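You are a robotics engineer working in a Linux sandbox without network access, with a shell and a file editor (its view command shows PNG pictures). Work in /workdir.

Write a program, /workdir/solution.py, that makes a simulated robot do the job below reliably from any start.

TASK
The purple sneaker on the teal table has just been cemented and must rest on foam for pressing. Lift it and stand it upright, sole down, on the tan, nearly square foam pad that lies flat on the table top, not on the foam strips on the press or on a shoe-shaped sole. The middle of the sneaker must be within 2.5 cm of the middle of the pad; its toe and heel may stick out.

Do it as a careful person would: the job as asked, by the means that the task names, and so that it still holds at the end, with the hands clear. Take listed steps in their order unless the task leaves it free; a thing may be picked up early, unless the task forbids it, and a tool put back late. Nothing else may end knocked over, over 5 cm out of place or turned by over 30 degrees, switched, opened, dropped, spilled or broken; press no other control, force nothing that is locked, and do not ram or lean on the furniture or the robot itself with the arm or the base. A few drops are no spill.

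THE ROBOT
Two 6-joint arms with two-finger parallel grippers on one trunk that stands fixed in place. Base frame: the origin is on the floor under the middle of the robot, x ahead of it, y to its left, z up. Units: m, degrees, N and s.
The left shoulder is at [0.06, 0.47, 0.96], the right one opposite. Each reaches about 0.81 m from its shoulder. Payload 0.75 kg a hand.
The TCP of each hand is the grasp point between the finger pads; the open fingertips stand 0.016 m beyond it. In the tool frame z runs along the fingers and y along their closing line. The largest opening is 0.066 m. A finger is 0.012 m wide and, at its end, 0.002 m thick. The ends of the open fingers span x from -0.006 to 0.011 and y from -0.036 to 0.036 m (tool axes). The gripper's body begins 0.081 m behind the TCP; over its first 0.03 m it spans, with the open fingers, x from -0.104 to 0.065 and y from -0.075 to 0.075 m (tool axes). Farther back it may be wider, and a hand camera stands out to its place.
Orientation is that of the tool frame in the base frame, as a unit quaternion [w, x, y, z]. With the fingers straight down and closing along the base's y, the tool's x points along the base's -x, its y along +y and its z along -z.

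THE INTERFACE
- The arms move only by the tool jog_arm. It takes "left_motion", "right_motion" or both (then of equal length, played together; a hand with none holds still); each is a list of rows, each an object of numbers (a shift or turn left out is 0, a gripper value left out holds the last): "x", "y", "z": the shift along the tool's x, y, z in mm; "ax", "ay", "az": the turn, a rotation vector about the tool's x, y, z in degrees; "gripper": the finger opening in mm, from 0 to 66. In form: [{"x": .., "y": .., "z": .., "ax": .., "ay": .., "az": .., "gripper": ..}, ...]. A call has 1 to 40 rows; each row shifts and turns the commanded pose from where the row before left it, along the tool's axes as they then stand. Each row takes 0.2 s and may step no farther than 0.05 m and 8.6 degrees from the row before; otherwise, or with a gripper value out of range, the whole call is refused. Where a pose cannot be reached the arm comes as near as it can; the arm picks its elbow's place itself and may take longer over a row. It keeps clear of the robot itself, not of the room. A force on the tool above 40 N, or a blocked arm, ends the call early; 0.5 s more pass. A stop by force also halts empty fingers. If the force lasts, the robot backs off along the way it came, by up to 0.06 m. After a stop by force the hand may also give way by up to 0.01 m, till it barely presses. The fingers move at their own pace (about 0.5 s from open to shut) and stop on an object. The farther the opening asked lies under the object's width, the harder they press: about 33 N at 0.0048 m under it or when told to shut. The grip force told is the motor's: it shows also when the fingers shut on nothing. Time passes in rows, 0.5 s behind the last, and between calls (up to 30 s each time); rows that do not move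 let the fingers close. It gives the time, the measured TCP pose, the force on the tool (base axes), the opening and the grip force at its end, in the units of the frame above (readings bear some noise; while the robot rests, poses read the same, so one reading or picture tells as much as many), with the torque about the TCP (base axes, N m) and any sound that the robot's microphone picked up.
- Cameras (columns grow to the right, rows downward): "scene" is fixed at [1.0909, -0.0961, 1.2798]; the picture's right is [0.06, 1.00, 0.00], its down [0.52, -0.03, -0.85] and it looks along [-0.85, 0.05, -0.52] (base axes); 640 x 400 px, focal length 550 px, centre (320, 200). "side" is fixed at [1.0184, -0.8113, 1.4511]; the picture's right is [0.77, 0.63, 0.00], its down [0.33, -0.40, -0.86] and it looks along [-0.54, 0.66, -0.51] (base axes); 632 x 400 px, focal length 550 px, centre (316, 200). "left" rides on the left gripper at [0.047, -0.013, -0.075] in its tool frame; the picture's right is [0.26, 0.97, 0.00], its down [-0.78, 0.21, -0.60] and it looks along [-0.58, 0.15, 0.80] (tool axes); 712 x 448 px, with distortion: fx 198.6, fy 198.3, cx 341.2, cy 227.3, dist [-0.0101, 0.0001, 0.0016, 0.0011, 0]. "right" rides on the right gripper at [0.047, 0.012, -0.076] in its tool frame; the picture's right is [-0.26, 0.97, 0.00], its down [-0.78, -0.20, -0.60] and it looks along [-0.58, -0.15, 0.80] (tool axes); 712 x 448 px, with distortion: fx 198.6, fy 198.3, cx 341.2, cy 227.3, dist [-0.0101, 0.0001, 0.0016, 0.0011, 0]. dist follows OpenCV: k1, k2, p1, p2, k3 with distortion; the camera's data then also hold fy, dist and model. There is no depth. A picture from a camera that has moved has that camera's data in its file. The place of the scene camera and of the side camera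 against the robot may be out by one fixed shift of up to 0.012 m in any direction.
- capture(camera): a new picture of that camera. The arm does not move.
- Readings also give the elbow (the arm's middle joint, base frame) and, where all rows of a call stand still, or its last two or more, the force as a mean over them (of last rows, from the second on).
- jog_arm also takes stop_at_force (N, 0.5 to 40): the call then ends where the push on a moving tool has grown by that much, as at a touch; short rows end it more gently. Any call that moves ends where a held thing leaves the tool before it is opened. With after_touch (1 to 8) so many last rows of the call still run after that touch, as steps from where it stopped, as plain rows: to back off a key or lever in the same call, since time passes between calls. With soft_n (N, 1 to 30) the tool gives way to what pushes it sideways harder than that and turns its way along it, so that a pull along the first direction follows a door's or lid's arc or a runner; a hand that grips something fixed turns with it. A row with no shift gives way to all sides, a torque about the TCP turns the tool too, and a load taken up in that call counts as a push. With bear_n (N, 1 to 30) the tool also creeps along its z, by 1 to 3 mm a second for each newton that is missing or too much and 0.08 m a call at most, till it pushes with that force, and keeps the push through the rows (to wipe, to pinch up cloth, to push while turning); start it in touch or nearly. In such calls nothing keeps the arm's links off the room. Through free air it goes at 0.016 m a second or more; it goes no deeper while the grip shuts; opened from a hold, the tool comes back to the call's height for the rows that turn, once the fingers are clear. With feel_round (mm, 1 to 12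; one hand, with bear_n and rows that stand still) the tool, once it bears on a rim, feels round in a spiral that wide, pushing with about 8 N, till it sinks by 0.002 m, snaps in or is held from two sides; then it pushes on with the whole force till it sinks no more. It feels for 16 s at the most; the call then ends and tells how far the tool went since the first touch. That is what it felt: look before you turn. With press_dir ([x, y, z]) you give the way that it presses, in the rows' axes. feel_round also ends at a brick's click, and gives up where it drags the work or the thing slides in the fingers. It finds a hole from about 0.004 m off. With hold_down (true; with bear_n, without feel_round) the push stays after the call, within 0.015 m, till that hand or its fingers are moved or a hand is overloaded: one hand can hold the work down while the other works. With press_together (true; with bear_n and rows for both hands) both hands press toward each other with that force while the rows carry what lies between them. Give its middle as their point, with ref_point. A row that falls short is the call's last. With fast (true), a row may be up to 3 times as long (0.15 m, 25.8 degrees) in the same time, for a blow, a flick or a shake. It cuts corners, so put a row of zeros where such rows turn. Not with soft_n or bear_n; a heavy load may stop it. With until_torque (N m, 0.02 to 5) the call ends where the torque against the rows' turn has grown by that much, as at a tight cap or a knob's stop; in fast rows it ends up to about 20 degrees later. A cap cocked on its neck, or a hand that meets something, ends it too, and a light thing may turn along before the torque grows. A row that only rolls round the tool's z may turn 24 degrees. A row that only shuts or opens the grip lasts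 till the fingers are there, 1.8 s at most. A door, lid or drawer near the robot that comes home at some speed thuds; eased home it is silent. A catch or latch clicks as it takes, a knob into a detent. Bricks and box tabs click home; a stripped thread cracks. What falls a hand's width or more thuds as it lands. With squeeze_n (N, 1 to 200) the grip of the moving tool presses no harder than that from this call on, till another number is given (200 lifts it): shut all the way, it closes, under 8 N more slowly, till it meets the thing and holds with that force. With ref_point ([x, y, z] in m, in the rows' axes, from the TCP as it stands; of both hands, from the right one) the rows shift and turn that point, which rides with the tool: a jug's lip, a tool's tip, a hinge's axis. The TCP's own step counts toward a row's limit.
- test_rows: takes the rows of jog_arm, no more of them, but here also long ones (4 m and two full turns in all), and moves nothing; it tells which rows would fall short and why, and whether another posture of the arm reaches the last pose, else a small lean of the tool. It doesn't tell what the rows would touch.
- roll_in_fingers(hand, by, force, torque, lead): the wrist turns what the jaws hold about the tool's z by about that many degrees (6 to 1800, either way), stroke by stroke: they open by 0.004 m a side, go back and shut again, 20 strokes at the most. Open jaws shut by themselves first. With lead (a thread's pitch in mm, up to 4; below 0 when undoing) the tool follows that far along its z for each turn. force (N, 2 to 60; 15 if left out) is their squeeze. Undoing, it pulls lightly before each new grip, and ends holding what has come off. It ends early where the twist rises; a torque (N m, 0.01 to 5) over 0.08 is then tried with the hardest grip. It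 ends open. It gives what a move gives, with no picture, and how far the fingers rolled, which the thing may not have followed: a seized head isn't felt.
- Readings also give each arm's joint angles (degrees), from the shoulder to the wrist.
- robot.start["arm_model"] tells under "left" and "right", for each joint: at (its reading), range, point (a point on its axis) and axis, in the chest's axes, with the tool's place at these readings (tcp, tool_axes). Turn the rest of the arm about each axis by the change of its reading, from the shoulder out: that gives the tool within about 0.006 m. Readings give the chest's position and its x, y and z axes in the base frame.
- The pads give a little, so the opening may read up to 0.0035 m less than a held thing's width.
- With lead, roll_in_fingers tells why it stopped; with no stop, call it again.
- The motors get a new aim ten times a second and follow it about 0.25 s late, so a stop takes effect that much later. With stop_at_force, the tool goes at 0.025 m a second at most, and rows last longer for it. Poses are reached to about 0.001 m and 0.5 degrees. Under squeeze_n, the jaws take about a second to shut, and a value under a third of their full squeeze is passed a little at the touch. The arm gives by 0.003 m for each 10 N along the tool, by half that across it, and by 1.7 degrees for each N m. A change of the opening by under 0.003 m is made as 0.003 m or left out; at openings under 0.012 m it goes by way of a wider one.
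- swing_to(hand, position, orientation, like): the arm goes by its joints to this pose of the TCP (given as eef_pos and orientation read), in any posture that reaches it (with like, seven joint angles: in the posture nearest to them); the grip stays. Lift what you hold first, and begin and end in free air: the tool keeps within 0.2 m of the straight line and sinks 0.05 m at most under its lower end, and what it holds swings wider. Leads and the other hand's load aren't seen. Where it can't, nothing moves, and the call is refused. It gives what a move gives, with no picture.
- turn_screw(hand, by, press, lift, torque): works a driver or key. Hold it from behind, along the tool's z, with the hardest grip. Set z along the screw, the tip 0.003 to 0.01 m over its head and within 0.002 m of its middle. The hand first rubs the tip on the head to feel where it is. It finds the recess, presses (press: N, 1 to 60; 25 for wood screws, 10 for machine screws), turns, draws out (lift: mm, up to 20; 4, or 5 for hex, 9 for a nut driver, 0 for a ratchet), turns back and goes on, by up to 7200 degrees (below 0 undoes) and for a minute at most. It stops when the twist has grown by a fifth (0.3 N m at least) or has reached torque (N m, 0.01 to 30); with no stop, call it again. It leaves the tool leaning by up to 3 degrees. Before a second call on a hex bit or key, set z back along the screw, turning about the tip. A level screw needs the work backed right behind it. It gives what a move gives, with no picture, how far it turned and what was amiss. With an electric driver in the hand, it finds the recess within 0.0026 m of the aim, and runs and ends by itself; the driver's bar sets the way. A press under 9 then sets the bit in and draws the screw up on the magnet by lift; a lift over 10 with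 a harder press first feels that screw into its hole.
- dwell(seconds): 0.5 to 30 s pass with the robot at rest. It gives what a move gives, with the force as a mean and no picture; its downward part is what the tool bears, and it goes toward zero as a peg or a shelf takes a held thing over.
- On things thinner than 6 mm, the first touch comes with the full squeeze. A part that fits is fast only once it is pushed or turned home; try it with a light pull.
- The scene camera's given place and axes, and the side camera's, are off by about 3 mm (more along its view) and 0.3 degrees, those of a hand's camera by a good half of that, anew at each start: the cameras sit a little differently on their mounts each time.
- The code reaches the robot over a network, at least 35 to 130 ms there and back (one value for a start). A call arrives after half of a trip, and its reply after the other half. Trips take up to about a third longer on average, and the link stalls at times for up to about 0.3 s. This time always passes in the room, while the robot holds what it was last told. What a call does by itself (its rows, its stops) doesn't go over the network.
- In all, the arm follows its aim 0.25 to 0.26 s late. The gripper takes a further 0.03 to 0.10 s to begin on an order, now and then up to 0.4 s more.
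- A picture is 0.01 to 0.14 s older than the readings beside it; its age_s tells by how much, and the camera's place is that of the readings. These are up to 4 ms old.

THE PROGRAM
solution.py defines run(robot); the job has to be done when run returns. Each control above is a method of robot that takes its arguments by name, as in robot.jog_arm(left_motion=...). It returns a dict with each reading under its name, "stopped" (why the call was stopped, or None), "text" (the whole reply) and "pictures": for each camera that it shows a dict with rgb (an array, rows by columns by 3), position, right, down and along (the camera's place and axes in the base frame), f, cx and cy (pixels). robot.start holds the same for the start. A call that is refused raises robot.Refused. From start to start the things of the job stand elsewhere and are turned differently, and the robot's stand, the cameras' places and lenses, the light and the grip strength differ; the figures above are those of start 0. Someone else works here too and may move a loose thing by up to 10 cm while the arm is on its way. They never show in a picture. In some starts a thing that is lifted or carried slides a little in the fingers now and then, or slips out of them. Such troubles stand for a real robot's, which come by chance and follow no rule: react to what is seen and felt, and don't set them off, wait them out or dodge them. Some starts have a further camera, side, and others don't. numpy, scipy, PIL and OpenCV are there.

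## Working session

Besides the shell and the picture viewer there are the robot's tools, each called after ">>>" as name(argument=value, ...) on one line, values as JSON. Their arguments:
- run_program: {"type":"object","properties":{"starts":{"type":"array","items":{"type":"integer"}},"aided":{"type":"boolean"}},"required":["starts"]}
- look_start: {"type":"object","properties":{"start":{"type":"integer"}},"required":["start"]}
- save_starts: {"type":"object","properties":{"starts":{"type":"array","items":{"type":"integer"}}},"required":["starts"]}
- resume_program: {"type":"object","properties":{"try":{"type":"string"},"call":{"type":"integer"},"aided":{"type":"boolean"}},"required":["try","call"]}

Start 0 reads:
time: 0.0
left_eef_pos: [0.3938, 0.1385, 0.9593]
left_orientation: [-0.006, 0.0, 1.0, 0.005]
left_ft_force: [-0.1, -0.1, -0.2]
left_wrist_torque: [0.01, 0.01, 0.01]
left_gripper_width: 0.066
left_grasp_force: 0.0
left_joint angles: [44.8, 24.3, 0.0, 75.2, 0.1, 81.4, 44.7]
left_elbow: [0.186, 0.345, 1.2091]
right_eef_pos: [0.3841, -0.165, 0.9826]
right_orientation: [-0.006, 0.0, 1.0, -0.003]
right_ft_force: [-0.4, 0.7, -0.8]
right_wrist_torque: [-0.02, -0.01, 0.02]
right_gripper_width: 0.066
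right_grasp_force: 0.2
right_joint angles: [43.2, 18.3, 0.0, 80.0, 0.1, 82.4, 43.1]
right_elbow: [0.1698, -0.3669, 1.2262]
chest position: [0.0, 0.0, 0.9601]
chest axes: [[1.0, 0.0, 0.0], [0.0, 1.0, 0.0], [0.0, 0.0, 1.0]]
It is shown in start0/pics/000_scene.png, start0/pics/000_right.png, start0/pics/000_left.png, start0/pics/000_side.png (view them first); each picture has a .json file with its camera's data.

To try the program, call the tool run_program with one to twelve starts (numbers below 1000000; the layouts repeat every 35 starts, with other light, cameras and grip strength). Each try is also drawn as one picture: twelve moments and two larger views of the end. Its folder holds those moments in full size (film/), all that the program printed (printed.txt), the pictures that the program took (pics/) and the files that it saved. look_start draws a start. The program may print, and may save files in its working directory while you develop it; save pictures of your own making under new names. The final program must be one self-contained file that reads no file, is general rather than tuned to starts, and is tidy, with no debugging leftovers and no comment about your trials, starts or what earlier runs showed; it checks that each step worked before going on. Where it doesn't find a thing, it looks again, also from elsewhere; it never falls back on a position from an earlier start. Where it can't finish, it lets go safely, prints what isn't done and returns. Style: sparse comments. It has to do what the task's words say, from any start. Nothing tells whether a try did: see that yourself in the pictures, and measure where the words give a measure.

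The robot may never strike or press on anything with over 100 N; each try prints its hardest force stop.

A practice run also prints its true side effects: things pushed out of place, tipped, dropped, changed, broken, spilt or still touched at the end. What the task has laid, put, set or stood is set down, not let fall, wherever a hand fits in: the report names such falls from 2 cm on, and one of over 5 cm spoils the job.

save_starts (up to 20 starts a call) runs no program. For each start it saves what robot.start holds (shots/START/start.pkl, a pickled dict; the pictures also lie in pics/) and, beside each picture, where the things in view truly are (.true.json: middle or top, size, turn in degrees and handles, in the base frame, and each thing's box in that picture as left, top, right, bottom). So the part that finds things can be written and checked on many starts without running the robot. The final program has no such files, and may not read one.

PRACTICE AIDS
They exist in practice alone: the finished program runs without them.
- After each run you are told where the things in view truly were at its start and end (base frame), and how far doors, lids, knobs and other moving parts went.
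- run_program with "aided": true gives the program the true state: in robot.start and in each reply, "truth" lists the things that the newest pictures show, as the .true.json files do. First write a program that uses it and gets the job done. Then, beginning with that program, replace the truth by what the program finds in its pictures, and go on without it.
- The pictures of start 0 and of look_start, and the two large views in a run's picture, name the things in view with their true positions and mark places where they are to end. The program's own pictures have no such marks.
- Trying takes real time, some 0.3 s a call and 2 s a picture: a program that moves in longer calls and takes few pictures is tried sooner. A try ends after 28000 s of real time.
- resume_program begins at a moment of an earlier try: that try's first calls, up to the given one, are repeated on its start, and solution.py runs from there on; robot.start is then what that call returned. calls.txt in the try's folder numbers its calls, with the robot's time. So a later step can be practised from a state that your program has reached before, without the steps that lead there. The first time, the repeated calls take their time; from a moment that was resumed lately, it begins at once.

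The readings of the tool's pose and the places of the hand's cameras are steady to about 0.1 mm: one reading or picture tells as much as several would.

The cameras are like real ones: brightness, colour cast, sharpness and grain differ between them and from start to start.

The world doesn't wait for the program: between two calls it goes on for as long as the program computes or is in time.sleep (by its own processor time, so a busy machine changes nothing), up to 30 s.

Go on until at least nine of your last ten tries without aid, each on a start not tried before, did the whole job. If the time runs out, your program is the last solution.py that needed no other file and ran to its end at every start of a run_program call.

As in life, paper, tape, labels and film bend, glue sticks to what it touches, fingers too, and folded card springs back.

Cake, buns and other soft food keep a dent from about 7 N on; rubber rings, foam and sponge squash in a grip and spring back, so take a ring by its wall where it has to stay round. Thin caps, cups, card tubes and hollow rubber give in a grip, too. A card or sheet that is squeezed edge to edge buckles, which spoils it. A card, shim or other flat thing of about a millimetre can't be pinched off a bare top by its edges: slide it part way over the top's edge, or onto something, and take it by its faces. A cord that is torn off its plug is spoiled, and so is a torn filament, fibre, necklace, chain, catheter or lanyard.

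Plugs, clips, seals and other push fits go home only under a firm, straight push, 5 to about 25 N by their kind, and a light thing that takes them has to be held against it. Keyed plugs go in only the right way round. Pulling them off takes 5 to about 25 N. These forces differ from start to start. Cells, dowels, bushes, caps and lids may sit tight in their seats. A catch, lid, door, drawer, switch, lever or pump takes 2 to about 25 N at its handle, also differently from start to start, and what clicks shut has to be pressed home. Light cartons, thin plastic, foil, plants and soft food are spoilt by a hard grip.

```bash
cd /workdir; ls -laR . | head -50; cat start0/pics/*.json; nproc; python3 -c "import cv2, scipy, numpy, sys; print(cv2.__version__, scipy.__version__, numpy.__version__, sys.version)"
```

```text
.:
total 16
drwxr-xr-x  4 agent agent 4096 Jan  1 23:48 .
drwxr-xr-x 22 root  root  4096 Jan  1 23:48 ..
drwxr-xr-x  2 agent agent 4096 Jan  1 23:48 pics
drwxr-xr-x  3 agent agent 4096 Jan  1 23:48 start0

./pics:
total 8
drwxr-xr-x 2 agent agent 4096 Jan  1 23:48 .
drwxr-xr-x 4 agent agent 4096 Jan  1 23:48 ..

./start0:
total 12
drwxr-xr-x 3 agent agent 4096 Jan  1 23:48 .
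drwxr-xr-x 4 agent agent 4096 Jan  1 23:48 ..
drwxr-xr-x 2 agent agent 4096 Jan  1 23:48 pics

./start0/pics:
total 1592
drwxr-xr-x 2 agent agent   4096 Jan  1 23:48 .
drwxr-xr-x 3 agent agent   4096 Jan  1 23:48 ..
-rw-r--r-- 1 agent agent    276 Jan  1  1970 000_left.json
-rw-r--r-- 1 agent agent 410051 Jan  1  1970 000_left.png
-rw-r--r-- 1 agent agent    279 Jan  1  1970 000_right.json
-rw-r--r-- 1 agent agent 446438 Jan  1  1970 000_right.png
-rw-r--r-- 1 agent agent    198 Jan  1  1970 000_scene.json
-rw-r--r-- 1 agent agent 400057 Jan  1  1970 000_scene.png
-rw-r--r-- 1 agent agent    197 Jan  1  1970 000_side.json
-rw-r--r-- 1 agent agent 342419 Jan  1  1970 000_side.png
{"position": [0.3473, 0.1261, 1.0346], "right": [-0.2537, 0.9672, 0.0134], "down": [0.7834, 0.1973, 0.5894], "along": [0.5674, 0.1599, -0.8078], "f": 198.6, "cx": 341.2, "cy": 227.3, "fy": 198.3, "dist": [-0.0101, 0.0001, 0.0016, 0.0011, 0], "model": "radial", "age_s": 0.024}{"position": [0.3385, -0.1528, 1.0574], "right": [0.2572, 0.9664, -0.0098], "down": [0.7812, -0.2019, 0.5908], "along": [0.5688, -0.1596, -0.8068], "f": 198.6, "cx": 341.2, "cy": 227.3, "fy": 198.3, "dist": [-0.0101, 0.0001, 0.0016, 0.0011, 0], "model": "radial", "age_s": 0.015}{"position": [1.0909, -0.0961, 1.2798], "right": [0.0591, 0.9982, 0.0], "down": [0.5184, -0.0307, -0.8546], "along": [-0.8531, 0.0505, -0.5193], "f": 549.5, "cx": 320.0, "cy": 200.0, "age_s": 0.056}{"position": [1.0184, -0.8113, 1.4511], "right": [0.7732, 0.6342, 0.0], "down": [0.3258, -0.3972, -0.858], "along": [-0.5441, 0.6633, -0.5137], "f": 549.5, "cx": 316.0, "cy": 200.0, "age_s": 0.082}2
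4.12.0 1.16.1 2.3.5 3.13.15 (main, Aug  5 2026, 12:25:43) [GCC 15.3.0]
```

View /workdir/start0/pics/000_scene.png

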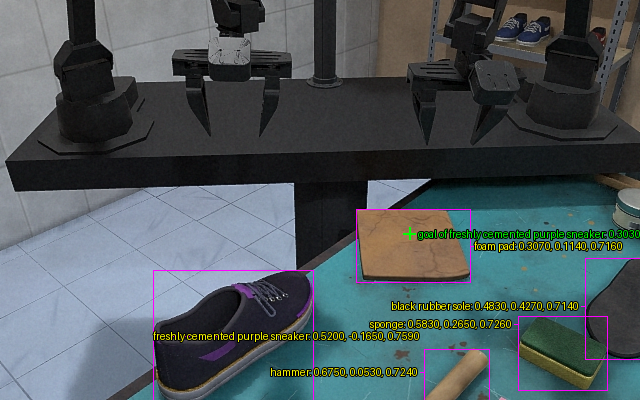

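View /workdir/start0/pics/000_side.png

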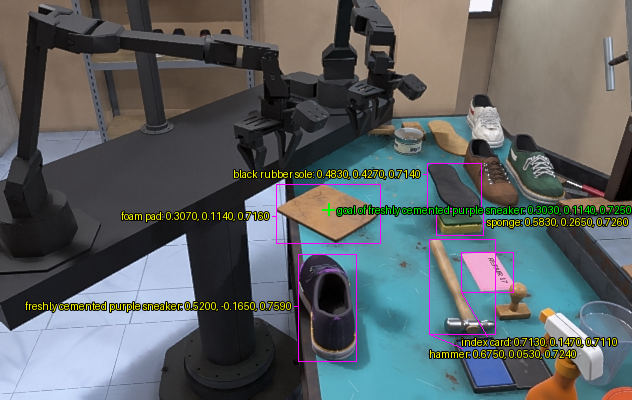

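View /workdir/start0/pics/000_left.png

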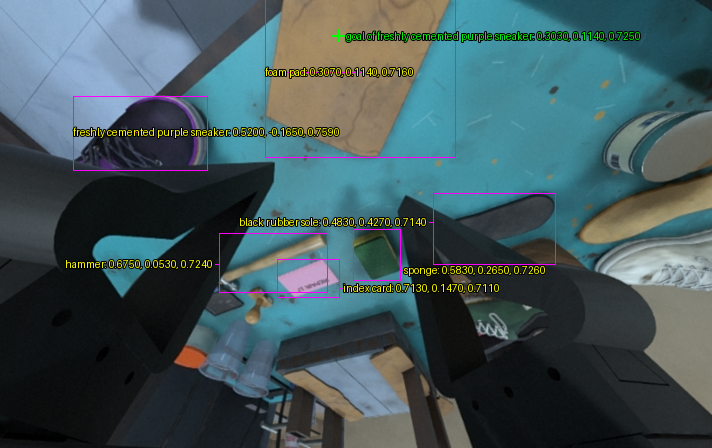

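View /workdir/start0/pics/000_right.png

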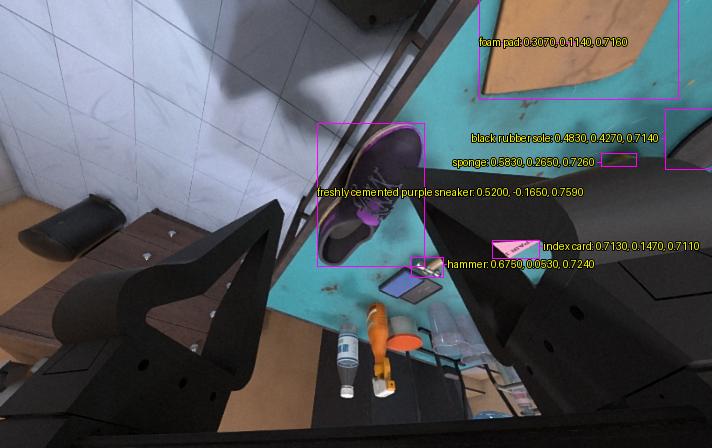

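>>> save_starts(starts=[0,1,2,3,4,5,6,7,8,9,10,11,12,13,14,15,16,17,18,19])

```text
shots/0: start.pkl, pics/000_scene.true.json, pics/000_right.true.json, pics/000_left.true.json, pics/000_side.true.json
shots/1: start.pkl, pics/000_scene.true.json, pics/000_right.true.json, pics/000_left.true.json, pics/000_side.true.json
shots/2: start.pkl, pics/000_scene.true.json, pics/000_right.true.json, pics/000_left.true.json, pics/000_side.true.json
shots/3: start.pkl, pics/000_scene.true.json, pics/000_right.true.json, pics/000_left.true.json, pics/000_side.true.json
shots/4: start.pkl, pics/000_scene.true.json, pics/000_right.true.json, pics/000_left.true.json, pics/000_side.true.json
shots/5: start.pkl, pics/000_scene.true.json, pics/000_right.true.json, pics/000_left.true.json, pics/000_side.true.json
shots/6: start.pkl, pics/000_scene.true.json, pics/000_right.true.json, pics/000_left.true.json, pics/000_side.true.json
shots/7: start.pkl, pics/000_scene.true.json, pics/000_right.true.json, pics/000_left.true.json, pics/000_side.true.json
shots/8: start.pkl, pics/000_scene.true.json, pics/000_right.true.json, pics/000_left.true.json, pics/000_side.true.json
shots/9: start.pkl, pics/000_scene.true.json, pics/000_right.true.json, pics/000_left.true.json, pics/000_side.true.json
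shots/10: start.pkl, pics/000_scene.true.json, pics/000_right.true.json, pics/000_left.true.json, pics/000_side.true.json
shots/11: start.pkl, pics/000_scene.true.json, pics/000_right.true.json, pics/000_left.true.json, pics/000_side.true.json
shots/12: start.pkl, pics/000_scene.true.json, pics/000_right.true.json, pics/000_left.true.json, pics/000_side.true.json
shots/13: start.pkl, pics/000_scene.true.json, pics/000_right.true.json, pics/000_left.true.json, pics/000_side.true.json
shots/14: start.pkl, pics/000_scene.true.json, pics/000_right.true.json, pics/000_left.true.json, pics/000_side.true.json
shots/15: start.pkl, pics/000_scene.true.json, pics/000_right.true.json, pics/000_left.true.json, pics/000_side.true.json
shots/16: start.pkl, pics/000_scene.true.json, pics/000_right.true.json, pics/000_left.true.json, pics/000_side.true.json
shots/17: start.pkl, pics/000_scene.true.json, pics/000_right.true.json, pics/000_left.true.json, pics/000_side.true.json
shots/18: start.pkl, pics/000_scene.true.json, pics/000_right.true.json, pics/000_left.true.json, pics/000_side.true.json
shots/19: start.pkl, pics/000_scene.true.json, pics/000_right.true.json, pics/000_left.true.json, pics/000_side.true.json
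```

```bash
cd /workdir; ls shots/0 shots/0/pics; cat shots/0/pics/000_scene.true.json; echo; cat shots/0/pics/000_side.true.json; python3 -c "
import pickle
s=pickle.load(open('shots/0/start.pkl','rb'))
for k,v in s.items():
    if k=='pictures':
        for c,p in v.items(): print(c,{a:(b if a!='rgb' else b.shape) for a,b in p.items()})
    else: print(k,repr(v))
"
```

```text
shots/0:
pics
start.pkl

shots/0/pics:
000_left.json
000_left.png
000_left.true.json
000_right.json
000_right.png
000_right.true.json
000_scene.json
000_scene.png
000_scene.true.json
000_side.json
000_side.png
000_side.true.json
{"time_s": 0.0, "things": [{"name": "freshly cemented purple sneaker", "centre": [0.52, -0.165, 0.759], "size": [0.269, 0.101, 0.098], "yaw": 135.0, "tilt": 0, "foot_top_z": [0.71, 0.808], "box": [153, 270, 313, 400]}, {"name": "foam pad", "centre": [0.307, 0.114, 0.716], "size": [0.178, 0.207, 0.012], "yaw": 86.0, "tilt": 0, "foot_top_z": [0.71, 0.722], "box": [356, 209, 470, 282]}, {"name": "sponge", "centre": [0.583, 0.265, 0.726], "corners": [[0.531, 0.255, 0.739], [0.573, 0.212, 0.713], [0.636, 0.276, 0.713], [0.594, 0.318, 0.713]], "top_z": 0.742, "box": [518, 316, 607, 390]}, {"name": "black rubber sole", "centre": [0.483, 0.427, 0.714], "size": [0.266, 0.1, 0.008], "yaw": -45.0, "tilt": 0, "foot_top_z": [0.71, 0.718], "box": [585, 258, 640, 359]}, {"name": "index card", "centre": [0.713, 0.147, 0.711], "size": [0.127, 0.076, 0.002], "yaw": -45.0, "tilt": 0, "foot_top_z": [0.71, 0.712]}, {"name": "hammer", "centre": [0.675, 0.053, 0.724], "size": [0.279, 0.095, 0.028], "yaw": -47.0, "tilt": 0, "foot_top_z": [0.71, 0.738], "handles": [[0.633, 0.099, 0.721]], "box": [424, 349, 489, 400]}]}
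{"time_s": 0.0, "things": [{"name": "freshly cemented purple sneaker", "centre": [0.52, -0.165, 0.759], "size": [0.269, 0.101, 0.098], "yaw": 135.0, "tilt": 0, "foot_top_z": [0.71, 0.808], "box": [298, 254, 356, 361]}, {"name": "foam pad", "centre": [0.307, 0.114, 0.716], "size": [0.178, 0.207, 0.012], "yaw": 86.0, "tilt": 0, "foot_top_z": [0.71, 0.722], "box": [276, 184, 380, 243]}, {"name": "sponge", "centre": [0.583, 0.265, 0.726], "corners": [[0.531, 0.255, 0.739], [0.573, 0.212, 0.713], [0.636, 0.276, 0.713], [0.594, 0.318, 0.713]], "top_z": 0.742, "box": [436, 208, 483, 235]}, {"name": "black rubber sole", "centre": [0.483, 0.427, 0.714], "size": [0.266, 0.1, 0.008], "yaw": -45.0, "tilt": 0, "foot_top_z": [0.71, 0.718], "box": [427, 163, 481, 211]}, {"name": "index card", "centre": [0.713, 0.147, 0.711], "size": [0.127, 0.076, 0.002], "yaw": -45.0, "tilt": 0, "foot_top_z": [0.71, 0.712], "box": [461, 252, 513, 292]}, {"name": "hammer", "centre": [0.675, 0.053, 0.724], "size": [0.279, 0.095, 0.028], "yaw": -47.0, "tilt": 0, "foot_top_z": [0.71, 0.738], "handles": [[0.633, 0.099, 0.721]], "box": [429, 239, 495, 334]}]}stopped None
text 'time: 0.0\nleft_eef_pos: [0.3938, 0.1385, 0.9593]\nleft_orientation: [-0.006, 0.0, 1.0, 0.005]\nleft_ft_force: [-0.1, -0.1, -0.2]\nleft_wrist_torque: [0.01, 0.01, 0.01]\nleft_gripper_width: 0.066\nleft_grasp_force: 0.0\nleft_joint angles: [44.8, 24.3, 0.0, 75.2, 0.1, 81.4, 44.7]\nleft_elbow: [0.186, 0.345, 1.2091]\nright_eef_pos: [0.3841, -0.165, 0.9826]\nright_orientation: [-0.006, 0.0, 1.0, -0.003]\nright_ft_force: [-0.4, 0.7, -0.8]\nright_wrist_torque: [-0.02, -0.01, 0.02]\nright_gripper_width: 0.066\nright_grasp_force: 0.2\nright_joint angles: [43.2, 18.3, 0.0, 80.0, 0.1, 82.4, 43.1]\nright_elbow: [0.1698, -0.3669, 1.2262]\nchest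 position: [0.0, 0.0, 0.9601]\nchest axes: [[1.0, 0.0, 0.0], [0.0, 1.0, 0.0], [0.0, 0.0, 1.0]]'
time 0.0
left_eef_pos [0.3938, 0.1385, 0.9593]
left_orientation [-0.006, 0.0, 1.0, 0.005]
left_ft_force [-0.1, -0.1, -0.2]
left_wrist_torque [0.01, 0.01, 0.01]
left_gripper_width 0.066
left_grasp_force 0.0
left_joint angles [44.8, 24.3, 0.0, 75.2, 0.1, 81.4, 44.7]
left_elbow [0.186, 0.345, 1.2091]
right_eef_pos [0.3841, -0.165, 0.9826]
right_orientation [-0.006, 0.0, 1.0, -0.003]
right_ft_force [-0.4, 0.7, -0.8]
right_wrist_torque [-0.02, -0.01, 0.02]
right_gripper_width 0.066
right_grasp_force 0.2
right_joint angles [43.2, 18.3, 0.0, 80.0, 0.1, 82.4, 43.1]
right_elbow [0.1698, -0.3669, 1.2262]
chest position [0.0, 0.0, 0.9601]
chest axes [[1.0, 0.0, 0.0], [0.0, 1.0, 0.0], [0.0, 0.0, 1.0]]
scene {'position': array([ 1.0909, -0.0961,  1.2798]), 'right': array([0.0591, 0.9982, 0.    ]), 'down': array([ 0.5184, -0.0307, -0.8546]), 'along': array([-0.8531,  0.0505, -0.5193]), 'f': 549.5, 'cx': 320.0, 'cy': 200.0, 'age_s': 0.056, 'rgb': (400, 640, 3)}
right {'position': array([ 0.3385, -0.1528,  1.0574]), 'right': array([ 0.2572,  0.9664, -0.0098]), 'down': array([ 0.7812, -0.2019,  0.5908]), 'along': array([ 0.5688, -0.1596, -0.8068]), 'f': 198.6, 'cx': 341.2, 'cy': 227.3, 'fy': 198.3, 'dist': array([-0.0101,  0.0001,  0.0016,  0.0011,  0.    ]), 'model': 'radial', 'age_s': 0.015, 'rgb': (448, 712, 3)}
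left {'position': array([0.3473, 0.1261, 1.0346]), 'right': array([-0.2537,  0.9672,  0.0134]), 'down': array([0.7834, 0.1973, 0.5894]), 'along': array([ 0.5674,  0.1599, -0.8078]), 'f': 198.6, 'cx': 341.2, 'cy': 227.3, 'fy': 198.3, 'dist': array([-0.0101,  0.0001,  0.0016,  0.0011,  0.    ]), 'model': 'radial', 'age_s': 0.024, 'rgb': (448, 712, 3)}
side {'position': array([ 1.0184, -0.8113,  1.4511]), 'right': array([0.7732, 0.6342, 0.    ]), 'down': array([ 0.3258, -0.3972, -0.858 ]), 'along': array([-0.5441,  0.6633, -0.5137]), 'f': 549.5, 'cx': 316.0, 'cy': 200.0, 'age_s': 0.082, 'rgb': (400, 632, 3)}
arm_model {'left': {'at': [44.77, 24.34, 0.01, 75.19, 0.12, 81.4, 44.68], 'range': [[-175.0, 175.0], [-104.0, 70.0], [0.0, 0.0], [2.0, 178.0], [-175.0, 175.0], [-105.0, 126.0], [-175.0, 175.0]], 'point': [[0.06, 0.47, -0.0481], [0.06, 0.47, 0.0], [0.06, 0.47, 0.0], [0.1863, 0.3447, 0.2488], [0.3264, 0.2058, 0.2156], [0.3964, 0.1364, 0.1991], [0.395, 0.1374, 0.0943]], 'axis': [[0.0, 0.0, -1.0], [0.7042, 0.71, 0.0], [0.0, 0.0, 0.0], [0.7042, 0.71, 0.0], [-0.7002, 0.6945, 0.1657], [0.704, 0.7102, -0.0021], [0.0132, -0.01, 0.9999]], 'slides': [False, False, False, False, False, False, False], 'tcp': [0.3938, 0.1384, -0.0007], 'tool_axes': [[-0.9999, 0.0003, 0.0124], [0.0004, 1.0, 0.01], [-0.0124, 0.01, -0.9999]]}, 'right': {'at': [43.23, 18.33, 0.0, 80.05, 0.1, 82.37, 43.14], 'range': [[-175.0, 175.0], [-104.0, 70.0], [0.0, 0.0], [2.0, 178.0], [-175.0, 175.0], [-105.0, 126.0], [-175.0, 175.0]], 'point': [[0.06, -0.47, -0.048], [0.06, -0.47, 0.0], [0.06, -0.47, 0.0], [0.1699, -0.3667, 0.2661], [0.3141, -0.2311, 0.2369], [0.3862, -0.1634, 0.2224], [0.385, -0.1642, 0.1176]], 'axis': [[0.0, 0.0, 1.0], [-0.685, 0.7286, 0.0], [0.0, 0.0, 0.0], [-0.685, 0.7286, 0.0], [0.7208, 0.6777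, -0.1456], [-0.6848, 0.7288, 0.0017], [-0.0107, -0.0076, -0.9999]], 'slides': [False, False, False, False, False, False, False], 'tcp': [0.3841, -0.1649, 0.0226], 'tool_axes': [[-1.0, -0.0005, 0.0099], [-0.0005, 1.0, -0.0076], [-0.0099, -0.0076, -0.9999]]}}
```

>>> save_starts(starts=[20,21,22,23,24,25,26,27,28,29,30,31,32,33,34])

```text
shots/20: start.pkl, pics/000_scene.true.json, pics/000_right.true.json, pics/000_left.true.json, pics/000_side.true.json
shots/21: start.pkl, pics/000_scene.true.json, pics/000_right.true.json, pics/000_left.true.json, pics/000_side.true.json
shots/22: start.pkl, pics/000_scene.true.json, pics/000_right.true.json, pics/000_left.true.json, pics/000_side.true.json
shots/23: start.pkl, pics/000_scene.true.json, pics/000_right.true.json, pics/000_left.true.json, pics/000_side.true.json
shots/24: start.pkl, pics/000_scene.true.json, pics/000_right.true.json, pics/000_left.true.json, pics/000_side.true.json
shots/25: start.pkl, pics/000_scene.true.json, pics/000_right.true.json, pics/000_left.true.json, pics/000_side.true.json
shots/26: start.pkl, pics/000_scene.true.json, pics/000_right.true.json, pics/000_left.true.json, pics/000_side.true.json
shots/27: start.pkl, pics/000_scene.true.json, pics/000_right.true.json, pics/000_left.true.json, pics/000_side.true.json
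shots/28: start.pkl, pics/000_scene.true.json, pics/000_right.true.json, pics/000_left.true.json, pics/000_side.true.json
shots/29: start.pkl, pics/000_scene.true.json, pics/000_right.true.json, pics/000_left.true.json, pics/000_side.true.json
shots/30: start.pkl, pics/000_scene.true.json, pics/000_right.true.json, pics/000_left.true.json, pics/000_side.true.json
shots/31: start.pkl, pics/000_scene.true.json, pics/000_right.true.json, pics/000_left.true.json, pics/000_side.true.json
shots/32: start.pkl, pics/000_scene.true.json, pics/000_right.true.json, pics/000_left.true.json, pics/000_side.true.json
shots/33: start.pkl, pics/000_scene.true.json, pics/000_right.true.json, pics/000_left.true.json, pics/000_side.true.json
shots/34: start.pkl, pics/000_scene.true.json, pics/000_right.true.json, pics/000_left.true.json, pics/000_side.true.json
```

```bash
cd /workdir; mkdir -p dev; cat > dev/list.py <<'E'
import pickle, json, glob, numpy as np, os
for i in range(35):
    if not os.path.exists(f'shots/{i}/start.pkl'): continue
    s=pickle.load(open(f'shots/{i}/start.pkl','rb'))
    T={}
    for f in glob.glob(f'shots/{i}/pics/*.true.json'):
        for t in json.load(open(f))['things']: T[t['name']]=t
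    sn=T.get('freshly cemented purple sneaker'); p=T.get('foam pad')
    print(i, list(s['pictures'].keys())[3:], 'SN',sn and (sn['centre'],sn['size'],sn['yaw'],sn['tilt']), 'PAD',p and (p['centre'],p['size'],p['yaw']), [k for k in T if 'sneaker' not in k and k!='foam pad'])
    print('     ', s['left_eef_pos'], s['right_eef_pos'], s['chest position'], s['pictures']['scene']['position'], s['pictures']['scene']['f'], s['pictures']['left']['f'])
E
python3 dev/list.py
```

```text
0 ['side'] SN ([0.52, -0.165, 0.759], [0.269, 0.101, 0.098], 135.0, 0) PAD ([0.307, 0.114, 0.716], [0.178, 0.207, 0.012], 86.0) ['sponge', 'black rubber sole', 'index card', 'hammer']
      [0.3938, 0.1385, 0.9593] [0.3841, -0.165, 0.9826] [0.0, 0.0, 0.9601] [ 1.0909 -0.0961  1.2798] 549.5 198.6
1 ['side'] SN ([0.282, -0.037, 0.759], [0.269, 0.101, 0.098], 90.0, 0) PAD ([0.449, 0.258, 0.716], [0.178, 0.207, 0.012], -93.0) ['tin lid', 'cement tin', 'hammer', 'black rubber sole', 'nail brush', 'index card', 'sponge', 'sanding block', 'brown soleless shoe', 'rubber stamp', 'glue brush', 'brush pot', 'ink pad', 'brown rubber sole']
      [0.4684, 0.3622, 0.9867] [0.2841, -0.0545, 0.8993] [0.0002, 0.0, 0.9598] [1.1731 0.7647 1.9442] 549.5 198.6
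2 ['side'] SN ([0.4, -0.02, 0.759], [0.269, 0.101, 0.098], 90.0, 0) PAD ([0.346, 0.279, 0.716], [0.178, 0.207, 0.012], -174.0) ['tin lid', 'nail brush', 'cement tin', 'glue brush', 'brush pot', 'sanding block', 'sponge', 'black rubber sole', 'brown rubber sole', 'hammer', 'index card']
      [0.3874, 0.4292, 0.9574] [0.2898, 0.0032, 0.9827] [-0.0, 0.0002, 0.9598] [0.9033 0.4348 1.2518] 549.5 198.6
3 ['side'] SN ([0.282, -0.228, 0.759], [0.269, 0.101, 0.098], 90.0, 0) PAD ([0.325, 0.299, 0.716], [0.178, 0.207, 0.012], 151.0) ['sponge', 'hammer', 'black rubber sole', 'rubber stamp', 'index card', 'ink pad', 'tin lid', 'small spray bottle trigger', 'cement tin', 'brown soleless shoe']
      [0.3787, 0.1763, 0.9464] [0.3333, -0.1187, 0.9888] [0.0001, -0.0, 0.9599] [0.8219 0.3168 1.465 ] 513.4 198.6
4 ['side'] SN ([0.274, -0.277, 0.759], [0.269, 0.101, 0.098], 90.0, 0) PAD ([0.294, 0.149, 0.716], [0.178, 0.207, 0.012], -16.0) ['hammer', 'rubber stamp', 'small spray bottle trigger', 'ink pad', 'index card', 'plastic cup', 'small spray bottle', 'sponge', 'lid', 'tub', 'black rubber sole']
      [0.3526, 0.0361, 1.0] [0.4347, -0.2829, 0.9511] [-0.0001, -0.0001, 0.96] [1.0101 0.2651 1.6877] 549.5 198.6
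5 ['side'] SN ([0.235, -0.283, 0.759], [0.269, 0.101, 0.098], 90.0, 0) PAD ([0.301, 0.112, 0.716], [0.178, 0.207, 0.012], -164.0) ['small spray bottle trigger', 'hammer', 'ink pad', 'rubber stamp', 'small spray bottle', 'sponge', 'plastic cup', 'index card', 'black rubber sole', 'lid']
      [0.3504, 0.0491, 0.9987] [0.3623, -0.3631, 1.0042] [-0.0, 0.0001, 0.9599] [0.8316 0.1208 1.3361] 546.6 198.6
6 ['side'] SN ([0.38, -0.211, 0.759], [0.269, 0.101, 0.098], 90.0, 0) PAD ([0.423, 0.216, 0.716], [0.178, 0.207, 0.012], 109.0) ['tin lid', 'hammer', 'sponge', 'cement tin', 'black rubber sole', 'index card', 'rubber stamp', 'nail brush']
      [0.37, 0.1959, 1.0117] [0.3323, -0.1208, 0.9986] [0.0, -0.0001, 0.9599] [ 0.7521 -0.3968  1.4661] 473.5 198.6
7 ['side'] SN ([0.264, -0.245, 0.759], [0.269, 0.101, 0.098], 90.0, 0) PAD ([0.368, 0.134, 0.716], [0.178, 0.207, 0.012], 125.0) ['hammer', 'rubber stamp', 'ink pad', 'index card', 'small spray bottle', 'plastic cup', 'sponge', 'lid', 'black rubber sole', 'tub', 'tin lid']
      [0.3349, 0.1155, 0.9936] [0.4441, -0.3191, 0.9245] [0.0001, -0.0, 0.9601] [0.8126 0.3688 1.2716] 547.9 198.6
8 ['side'] SN ([0.381, -0.152, 0.759], [0.269, 0.101, 0.098], 90.0, 0) PAD ([0.346, 0.228, 0.716], [0.178, 0.207, 0.012], 34.0) ['sponge', 'black rubber sole', 'hammer', 'tin lid', 'index card', 'cement tin', 'rubber stamp', 'brown soleless shoe']
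      [0.3799, 0.1752, 0.9494] [0.34, -0.0985, 0.9912] [0.0001, 0.0, 0.9599] [ 0.8602 -0.186   1.4009] 549.5 198.6
9 ['side'] SN ([0.325, -0.245, 0.759], [0.269, 0.101, 0.098], 90.0, 0) PAD ([0.262, 0.087, 0.716], [0.178, 0.207, 0.012], -68.0) ['hammer', 'small spray bottle trigger', 'rubber stamp', 'ink pad', 'sponge', 'small spray bottle', 'plastic cup', 'index card', 'black rubber sole', 'lid', 'brown soleless shoe', 'tub']
      [0.4095, 0.0836, 0.947] [0.4186, -0.3105, 0.9319] [0.0001, 0.0, 0.9599] [1.0462 0.4339 1.4577] 549.5 198.6
10 ['side'] SN ([0.287, -0.263, 0.759], [0.269, 0.101, 0.098], 90.0, 0) PAD ([0.36, 0.099, 0.716], [0.178, 0.207, 0.012], -92.0) ['sponge', 'hammer', 'ink pad', 'rubber stamp', 'black rubber sole', 'index card', 'small spray bottle', 'plastic cup', 'brown soleless shoe']
      [0.4136, 0.0589, 0.9383] [0.387, -0.2808, 1.0133] [-0.0001, -0.0, 0.96] [0.8408 0.134  1.3272] 512.9 198.6
11 ['side'] SN ([0.3, -0.149, 0.759], [0.269, 0.101, 0.098], 90.0, 0) PAD ([0.28, 0.183, 0.716], [0.178, 0.207, 0.012], 111.0) ['sponge', 'black rubber sole', 'hammer', 'index card', 'tin lid', 'rubber stamp', 'cement tin', 'brown soleless shoe', 'ink pad']
      [0.3816, 0.1699, 0.9877] [0.3365, -0.1102, 1.0122] [0.0, -0.0002, 0.96] [ 0.8083 -0.6239  1.6041] 549.5 198.6
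12 ['side'] SN ([0.338, -0.144, 0.759], [0.269, 0.101, 0.098], 90.0, 0) PAD ([0.33, 0.108, 0.716], [0.178, 0.207, 0.012], -90.0) ['tin lid', 'cement tin', 'black rubber sole', 'nail brush', 'sponge', 'hammer']
      [0.3854, 0.1621, 0.9719] [0.3187, -0.1551, 1.0222] [-0.0001, 0.0001, 0.9599] [ 0.7016 -0.0496  1.4567] 542.8 198.6
13 ['side'] SN ([0.319, -0.288, 0.759], [0.269, 0.101, 0.098], 90.0, 0) PAD ([0.325, 0.086, 0.716], [0.178, 0.207, 0.012], 96.0) ['small spray bottle trigger', 'hammer', 'ink pad', 'small spray bottle', 'rubber stamp', 'sponge', 'plastic cup', 'index card', 'lid']
      [0.2888, 0.0079, 0.9441] [0.3581, -0.3348, 0.9651] [0.0001, -0.0001, 0.96] [0.9629 0.3078 1.6649] 549.5 198.6
14 ['side'] SN ([0.299, -0.195, 0.759], [0.269, 0.101, 0.098], 90.0, 0) PAD ([0.332, 0.148, 0.716], [0.178, 0.207, 0.012], 178.0) ['hammer', 'index card', 'rubber stamp', 'ink pad', 'sponge', 'small spray bottle trigger']
      [0.3386, 0.1048, 1.0027] [0.3879, -0.1542, 0.9671] [0.0, -0.0, 0.9601] [ 0.77   -0.3036  1.3705] 549.5 198.6
15 ['side'] SN ([0.342, -0.222, 0.759], [0.269, 0.101, 0.098], 90.0, 0) PAD ([0.37, 0.101, 0.716], [0.178, 0.207, 0.012], -81.0) ['hammer', 'rubber stamp', 'small spray bottle trigger', 'ink pad', 'index card', 'plastic cup', 'sponge', 'small spray bottle', 'black rubber sole', 'lid', 'tub', 'tin lid', 'brown soleless shoe']
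      [0.3452, 0.0773, 0.9852] [0.4442, -0.3071, 0.9671] [-0.0001, -0.0, 0.96] [0.9038 0.5008 1.6096] 549.5 198.6
16 ['side'] SN ([0.271, -0.162, 0.759], [0.269, 0.101, 0.098], 90.0, 0) PAD ([0.335, 0.128, 0.716], [0.178, 0.207, 0.012], 54.0) ['hammer', 'rubber stamp', 'index card', 'sponge', 'black rubber sole', 'ink pad', 'tin lid', 'cement tin', 'plastic cup', 'brown soleless shoe', 'small spray bottle']
      [0.3962, 0.1324, 0.9566] [0.438, -0.2406, 0.9821] [0.0, 0.0, 0.9599] [ 0.8301 -0.1842  1.3423] 524.1 198.6
17 ['side'] SN ([0.37, -0.249, 0.759], [0.269, 0.101, 0.098], 90.0, 0) PAD ([0.375, 0.091, 0.716], [0.178, 0.207, 0.012], 159.0) ['hammer', 'rubber stamp', 'ink pad', 'small spray bottle trigger', 'index card', 'sponge', 'small spray bottle', 'plastic cup', 'black rubber sole', 'lid']
      [0.3508, 0.0427, 0.9694] [0.3908, -0.3108, 0.9381] [-0.0, 0.0001, 0.9602] [0.8294 0.5034 1.7004] 549.5 198.6
18 ['side'] SN ([0.343, -0.237, 0.759], [0.269, 0.101, 0.098], 90.0, 0) PAD ([0.261, 0.203, 0.716], [0.178, 0.207, 0.012], -69.0) ['hammer', 'sponge', 'rubber stamp', 'index card', 'ink pad', 'black rubber sole', 'small spray bottle trigger', 'plastic cup', 'brown soleless shoe', 'small spray bottle', 'tin lid']
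      [0.3993, 0.1219, 0.9655] [0.3906, -0.1476, 0.9662] [0.0, -0.0, 0.96] [ 0.8343 -0.1867  1.4147] 549.5 198.6
19 ['side'] SN ([0.282, -0.115, 0.759], [0.269, 0.101, 0.098], 90.0, 0) PAD ([0.333, 0.299, 0.716], [0.178, 0.207, 0.012], -86.0) ['tin lid', 'cement tin', 'nail brush', 'sponge', 'black rubber sole', 'hammer', 'index card', 'sanding block', 'rubber stamp', 'glue brush', 'brush pot', 'brown soleless shoe', 'brown rubber sole', 'ink pad']
      [0.4034, 0.3388, 0.9563] [0.3466, -0.0718, 0.9703] [-0.0001, 0.0001, 0.96] [ 0.8401 -0.605   1.5898] 549.5 198.6
20 ['side'] SN ([0.277, -0.074, 0.759], [0.269, 0.101, 0.098], 90.0, 0) PAD ([0.379, 0.224, 0.716], [0.178, 0.207, 0.012], 142.0) ['tin lid', 'cement tin', 'index card', 'hammer', 'sponge', 'rubber stamp', 'black rubber sole', 'nail brush', 'sanding block', 'brown soleless shoe', 'glue brush', 'ink pad', 'brush pot', 'brown rubber sole']
      [0.424, 0.3271, 0.9678] [0.4031, -0.1092, 0.9631] [0.0, -0.0002, 0.9601] [0.9147 0.2479 1.2618] 513.6 198.6
21 ['side'] SN ([0.307, -0.27, 0.759], [0.269, 0.101, 0.098], 90.0, 0) PAD ([0.371, 0.193, 0.716], [0.178, 0.207, 0.012], 93.0) ['hammer', 'sponge', 'rubber stamp', 'index card', 'black rubber sole', 'ink pad', 'small spray bottle trigger', 'brown soleless shoe', 'tin lid', 'small spray bottle', 'plastic cup']
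      [0.4085, 0.0894, 0.9502] [0.3736, -0.1871, 0.9678] [-0.0001, -0.0, 0.96] [-0.1986 -0.432   1.4397] 549.5 198.6
22 ['side'] SN ([0.299, -0.09, 0.759], [0.269, 0.101, 0.098], 90.0, 0) PAD ([0.286, 0.237, 0.716], [0.178, 0.207, 0.012], 6.0) ['tin lid', 'cement tin', 'black rubber sole', 'nail brush', 'sponge', 'hammer', 'index card', 'rubber stamp', 'sanding block', 'brown soleless shoe', 'glue brush', 'brush pot', 'brown rubber sole']
      [0.3911, 0.3095, 0.9832] [0.3451, -0.0789, 0.999] [0.0, -0.0, 0.96] [-0.0628  0.4706  1.4658] 549.5 198.6
23 ['side'] SN ([0.344, -0.338, 0.759], [0.269, 0.101, 0.098], 90.0, 0) PAD ([0.299, 0.255, 0.716], [0.178, 0.207, 0.012], -171.0) ['hammer', 'rubber stamp', 'index card', 'ink pad', 'small spray bottle trigger', 'sponge', 'plastic cup', 'black rubber sole', 'small spray bottle', 'tin lid', 'cement tin', 'brown soleless shoe']
      [0.3362, 0.1111, 1.0014] [0.4258, -0.2511, 0.9474] [-0.0001, -0.0001, 0.96] [0.9305 0.1509 1.4101] 549.5 198.6
24 ['side'] SN ([0.369, -0.3, 0.759], [0.269, 0.101, 0.098], 90.0, 0) PAD ([0.453, 0.247, 0.716], [0.178, 0.207, 0.012], 72.0) ['hammer', 'sponge', 'index card', 'rubber stamp', 'ink pad', 'black rubber sole', 'small spray bottle trigger']
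      [0.337, 0.1078, 1.0007] [0.3229, -0.1446, 1.0001] [-0.0001, -0.0, 0.9599] [0.7927 0.502  1.4002] 490.6 198.6
25 ['side'] SN ([0.331, -0.196, 0.759], [0.269, 0.101, 0.098], 90.0, 0) PAD ([0.369, 0.198, 0.716], [0.178, 0.207, 0.012], 65.0) ['hammer', 'index card', 'black rubber sole', 'sponge', 'rubber stamp', 'tin lid', 'cement tin', 'ink pad', 'brown soleless shoe']
      [0.3747, 0.1863, 1.0025] [0.3302, -0.1276, 0.9905] [0.0001, -0.0, 0.9599] [ 0.6911 -0.5666  1.8068] 549.5 198.6
26 ['side'] SN ([0.252, -0.095, 0.759], [0.269, 0.101, 0.098], 90.0, 0) PAD ([0.283, 0.29, 0.716], [0.178, 0.207, 0.012], -97.0) ['tin lid', 'cement tin', 'nail brush', 'black rubber sole', 'sanding block', 'brush pot', 'hammer', 'brown soleless shoe', 'brown rubber sole', 'sponge', 'index card', 'rubber stamp']
      [0.4521, 0.3891, 0.9253] [0.2878, -0.0329, 0.9474] [0.0001, 0.0001, 0.9602] [0.8958 0.1366 1.3598] 549.5 198.6
27 ['side'] SN ([0.248, -0.126, 0.759], [0.269, 0.101, 0.098], 90.0, 0) PAD ([0.309, 0.215, 0.716], [0.178, 0.207, 0.012], 138.0) ['hammer', 'tin lid', 'black rubber sole', 'index card', 'cement tin', 'rubber stamp', 'sponge', 'brown soleless shoe', 'nail brush', 'ink pad', 'sanding block', 'small spray bottle trigger', 'brown rubber sole', 'brush pot']
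      [0.4721, 0.2752, 0.9491] [0.3951, -0.1348, 0.9206] [0.0002, 0.0, 0.96] [ 0.8457 -0.0144  1.3779] 549.5 198.6
28 ['side'] SN ([0.281, -0.148, 0.759], [0.269, 0.101, 0.098], 90.0, 0) PAD ([0.29, 0.163, 0.716], [0.178, 0.207, 0.012], -22.0) ['black rubber sole', 'tin lid', 'cement tin', 'sponge', 'brown soleless shoe', 'hammer', 'index card', 'rubber stamp', 'nail brush', 'sanding block', 'ink pad', 'brown rubber sole', 'small spray bottle trigger']
      [0.4474, 0.2326, 0.9459] [0.3332, -0.1194, 0.9996] [-0.0001, 0.0001, 0.96] [ 1.0661 -0.2378  1.6033] 549.5 198.6
29 ['side'] SN ([0.295, -0.249, 0.759], [0.269, 0.101, 0.098], 90.0, 0) PAD ([0.268, 0.166, 0.716], [0.178, 0.207, 0.012], 176.0) ['small spray bottle trigger', 'hammer', 'rubber stamp', 'ink pad', 'sponge', 'index card', 'small spray bottle', 'plastic cup', 'black rubber sole', 'lid']
      [0.346, 0.0758, 0.9782] [0.4166, -0.2855, 0.9942] [-0.0001, 0.0001, 0.9601] [ 0.8785 -0.0272  1.3456] 549.5 198.6
30 ['side'] SN ([0.273, -0.146, 0.759], [0.269, 0.101, 0.098], 90.0, 0) PAD ([0.363, 0.24, 0.716], [0.178, 0.207, 0.012], 67.0) ['index card', 'hammer', 'sponge', 'black rubber sole', 'tin lid', 'rubber stamp', 'cement tin', 'brown soleless shoe', 'ink pad', 'nail brush', 'small spray bottle trigger', 'sanding block', 'plastic cup']
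      [0.3927, 0.2239, 0.9395] [0.4047, -0.1036, 0.9519] [0.0002, 0.0, 0.96] [-0.08    0.8237  1.6489] 549.5 198.6
31 ['side'] SN ([0.397, -0.227, 0.759], [0.269, 0.101, 0.098], 90.0, 0) PAD ([0.327, 0.301, 0.716], [0.178, 0.207, 0.012], 94.0) ['hammer', 'sponge', 'black rubber sole', 'index card', 'rubber stamp', 'ink pad', 'tin lid', 'small spray bottle trigger', 'cement tin']
      [0.365, 0.2045, 0.965] [0.3384, -0.1046, 0.9936] [-0.0001, 0.0003, 0.96] [ 0.9988 -0.4366  1.7354] 549.5 198.6
32 ['side'] SN ([0.297, -0.2, 0.759], [0.269, 0.101, 0.098], 90.0, 0) PAD ([0.3, 0.207, 0.716], [0.178, 0.207, 0.012], 154.0) ['hammer', 'index card', 'rubber stamp', 'sponge', 'ink pad', 'black rubber sole', 'tin lid', 'plastic cup', 'cement tin']
      [0.3664, 0.2019, 1.0302] [0.3886, -0.1535, 0.9305] [-0.0001, -0.0, 0.96] [0.829 0.33  1.336] 549.5 198.6
33 ['side'] SN ([0.371, -0.228, 0.759], [0.269, 0.101, 0.098], 90.0, 0) PAD ([0.411, 0.174, 0.716], [0.178, 0.207, 0.012], -96.0) ['hammer', 'index card', 'sponge', 'rubber stamp', 'tin lid', 'black rubber sole', 'cement tin', 'ink pad', 'nail brush', 'small spray bottle trigger', 'brown soleless shoe']
      [0.3805, 0.1722, 0.9832] [0.389, -0.1523, 0.9642] [0.0, 0.0001, 0.96] [ 0.8593 -0.3658  1.3699] 548.4 198.6
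34 ['side'] SN ([0.331, -0.229, 0.759], [0.269, 0.101, 0.098], 90.0, 0) PAD ([0.329, 0.098, 0.716], [0.178, 0.207, 0.012], 62.0) ['hammer', 'rubber stamp', 'index card', 'ink pad', 'small spray bottle trigger', 'sponge', 'plastic cup', 'small spray bottle', 'black rubber sole', 'lid', 'brown soleless shoe', 'tub', 'tin lid']
      [0.3489, 0.0571, 0.9607] [0.4254, -0.2849, 0.9322] [-0.0001, -0.0001, 0.9601] [0.6147 0.5056 1.2824] 549.5 198.6
```

```bash
cd /workdir; cat > dev/mont.py <<'E'
import pickle, sys, numpy as np, cv2
def mont(ids,out,cams=('scene','side','left','right')):
    rows=[]
    for i in ids:
        s=pickle.load(open(f'shots/{i}/start.pkl','rb'))
        r=[]
        for c in cams:
            im=cv2.resize(s['pictures'][c]['rgb'][:,:,::-1],(480,300),interpolation=cv2.INTER_AREA).copy()
            cv2.putText(im,f'{i} {c}',(5,18),0,0.6,(0,255,255),2)
            r.append(im)
        rows.append(np.hstack(r))
    cv2.imwrite(out,np.vstack(rows))
for k in range(7): mont(range(5*k,5*k+5),f'dev/m{k}.png')
E
python3 dev/mont.py
```

```text
(no output)
```

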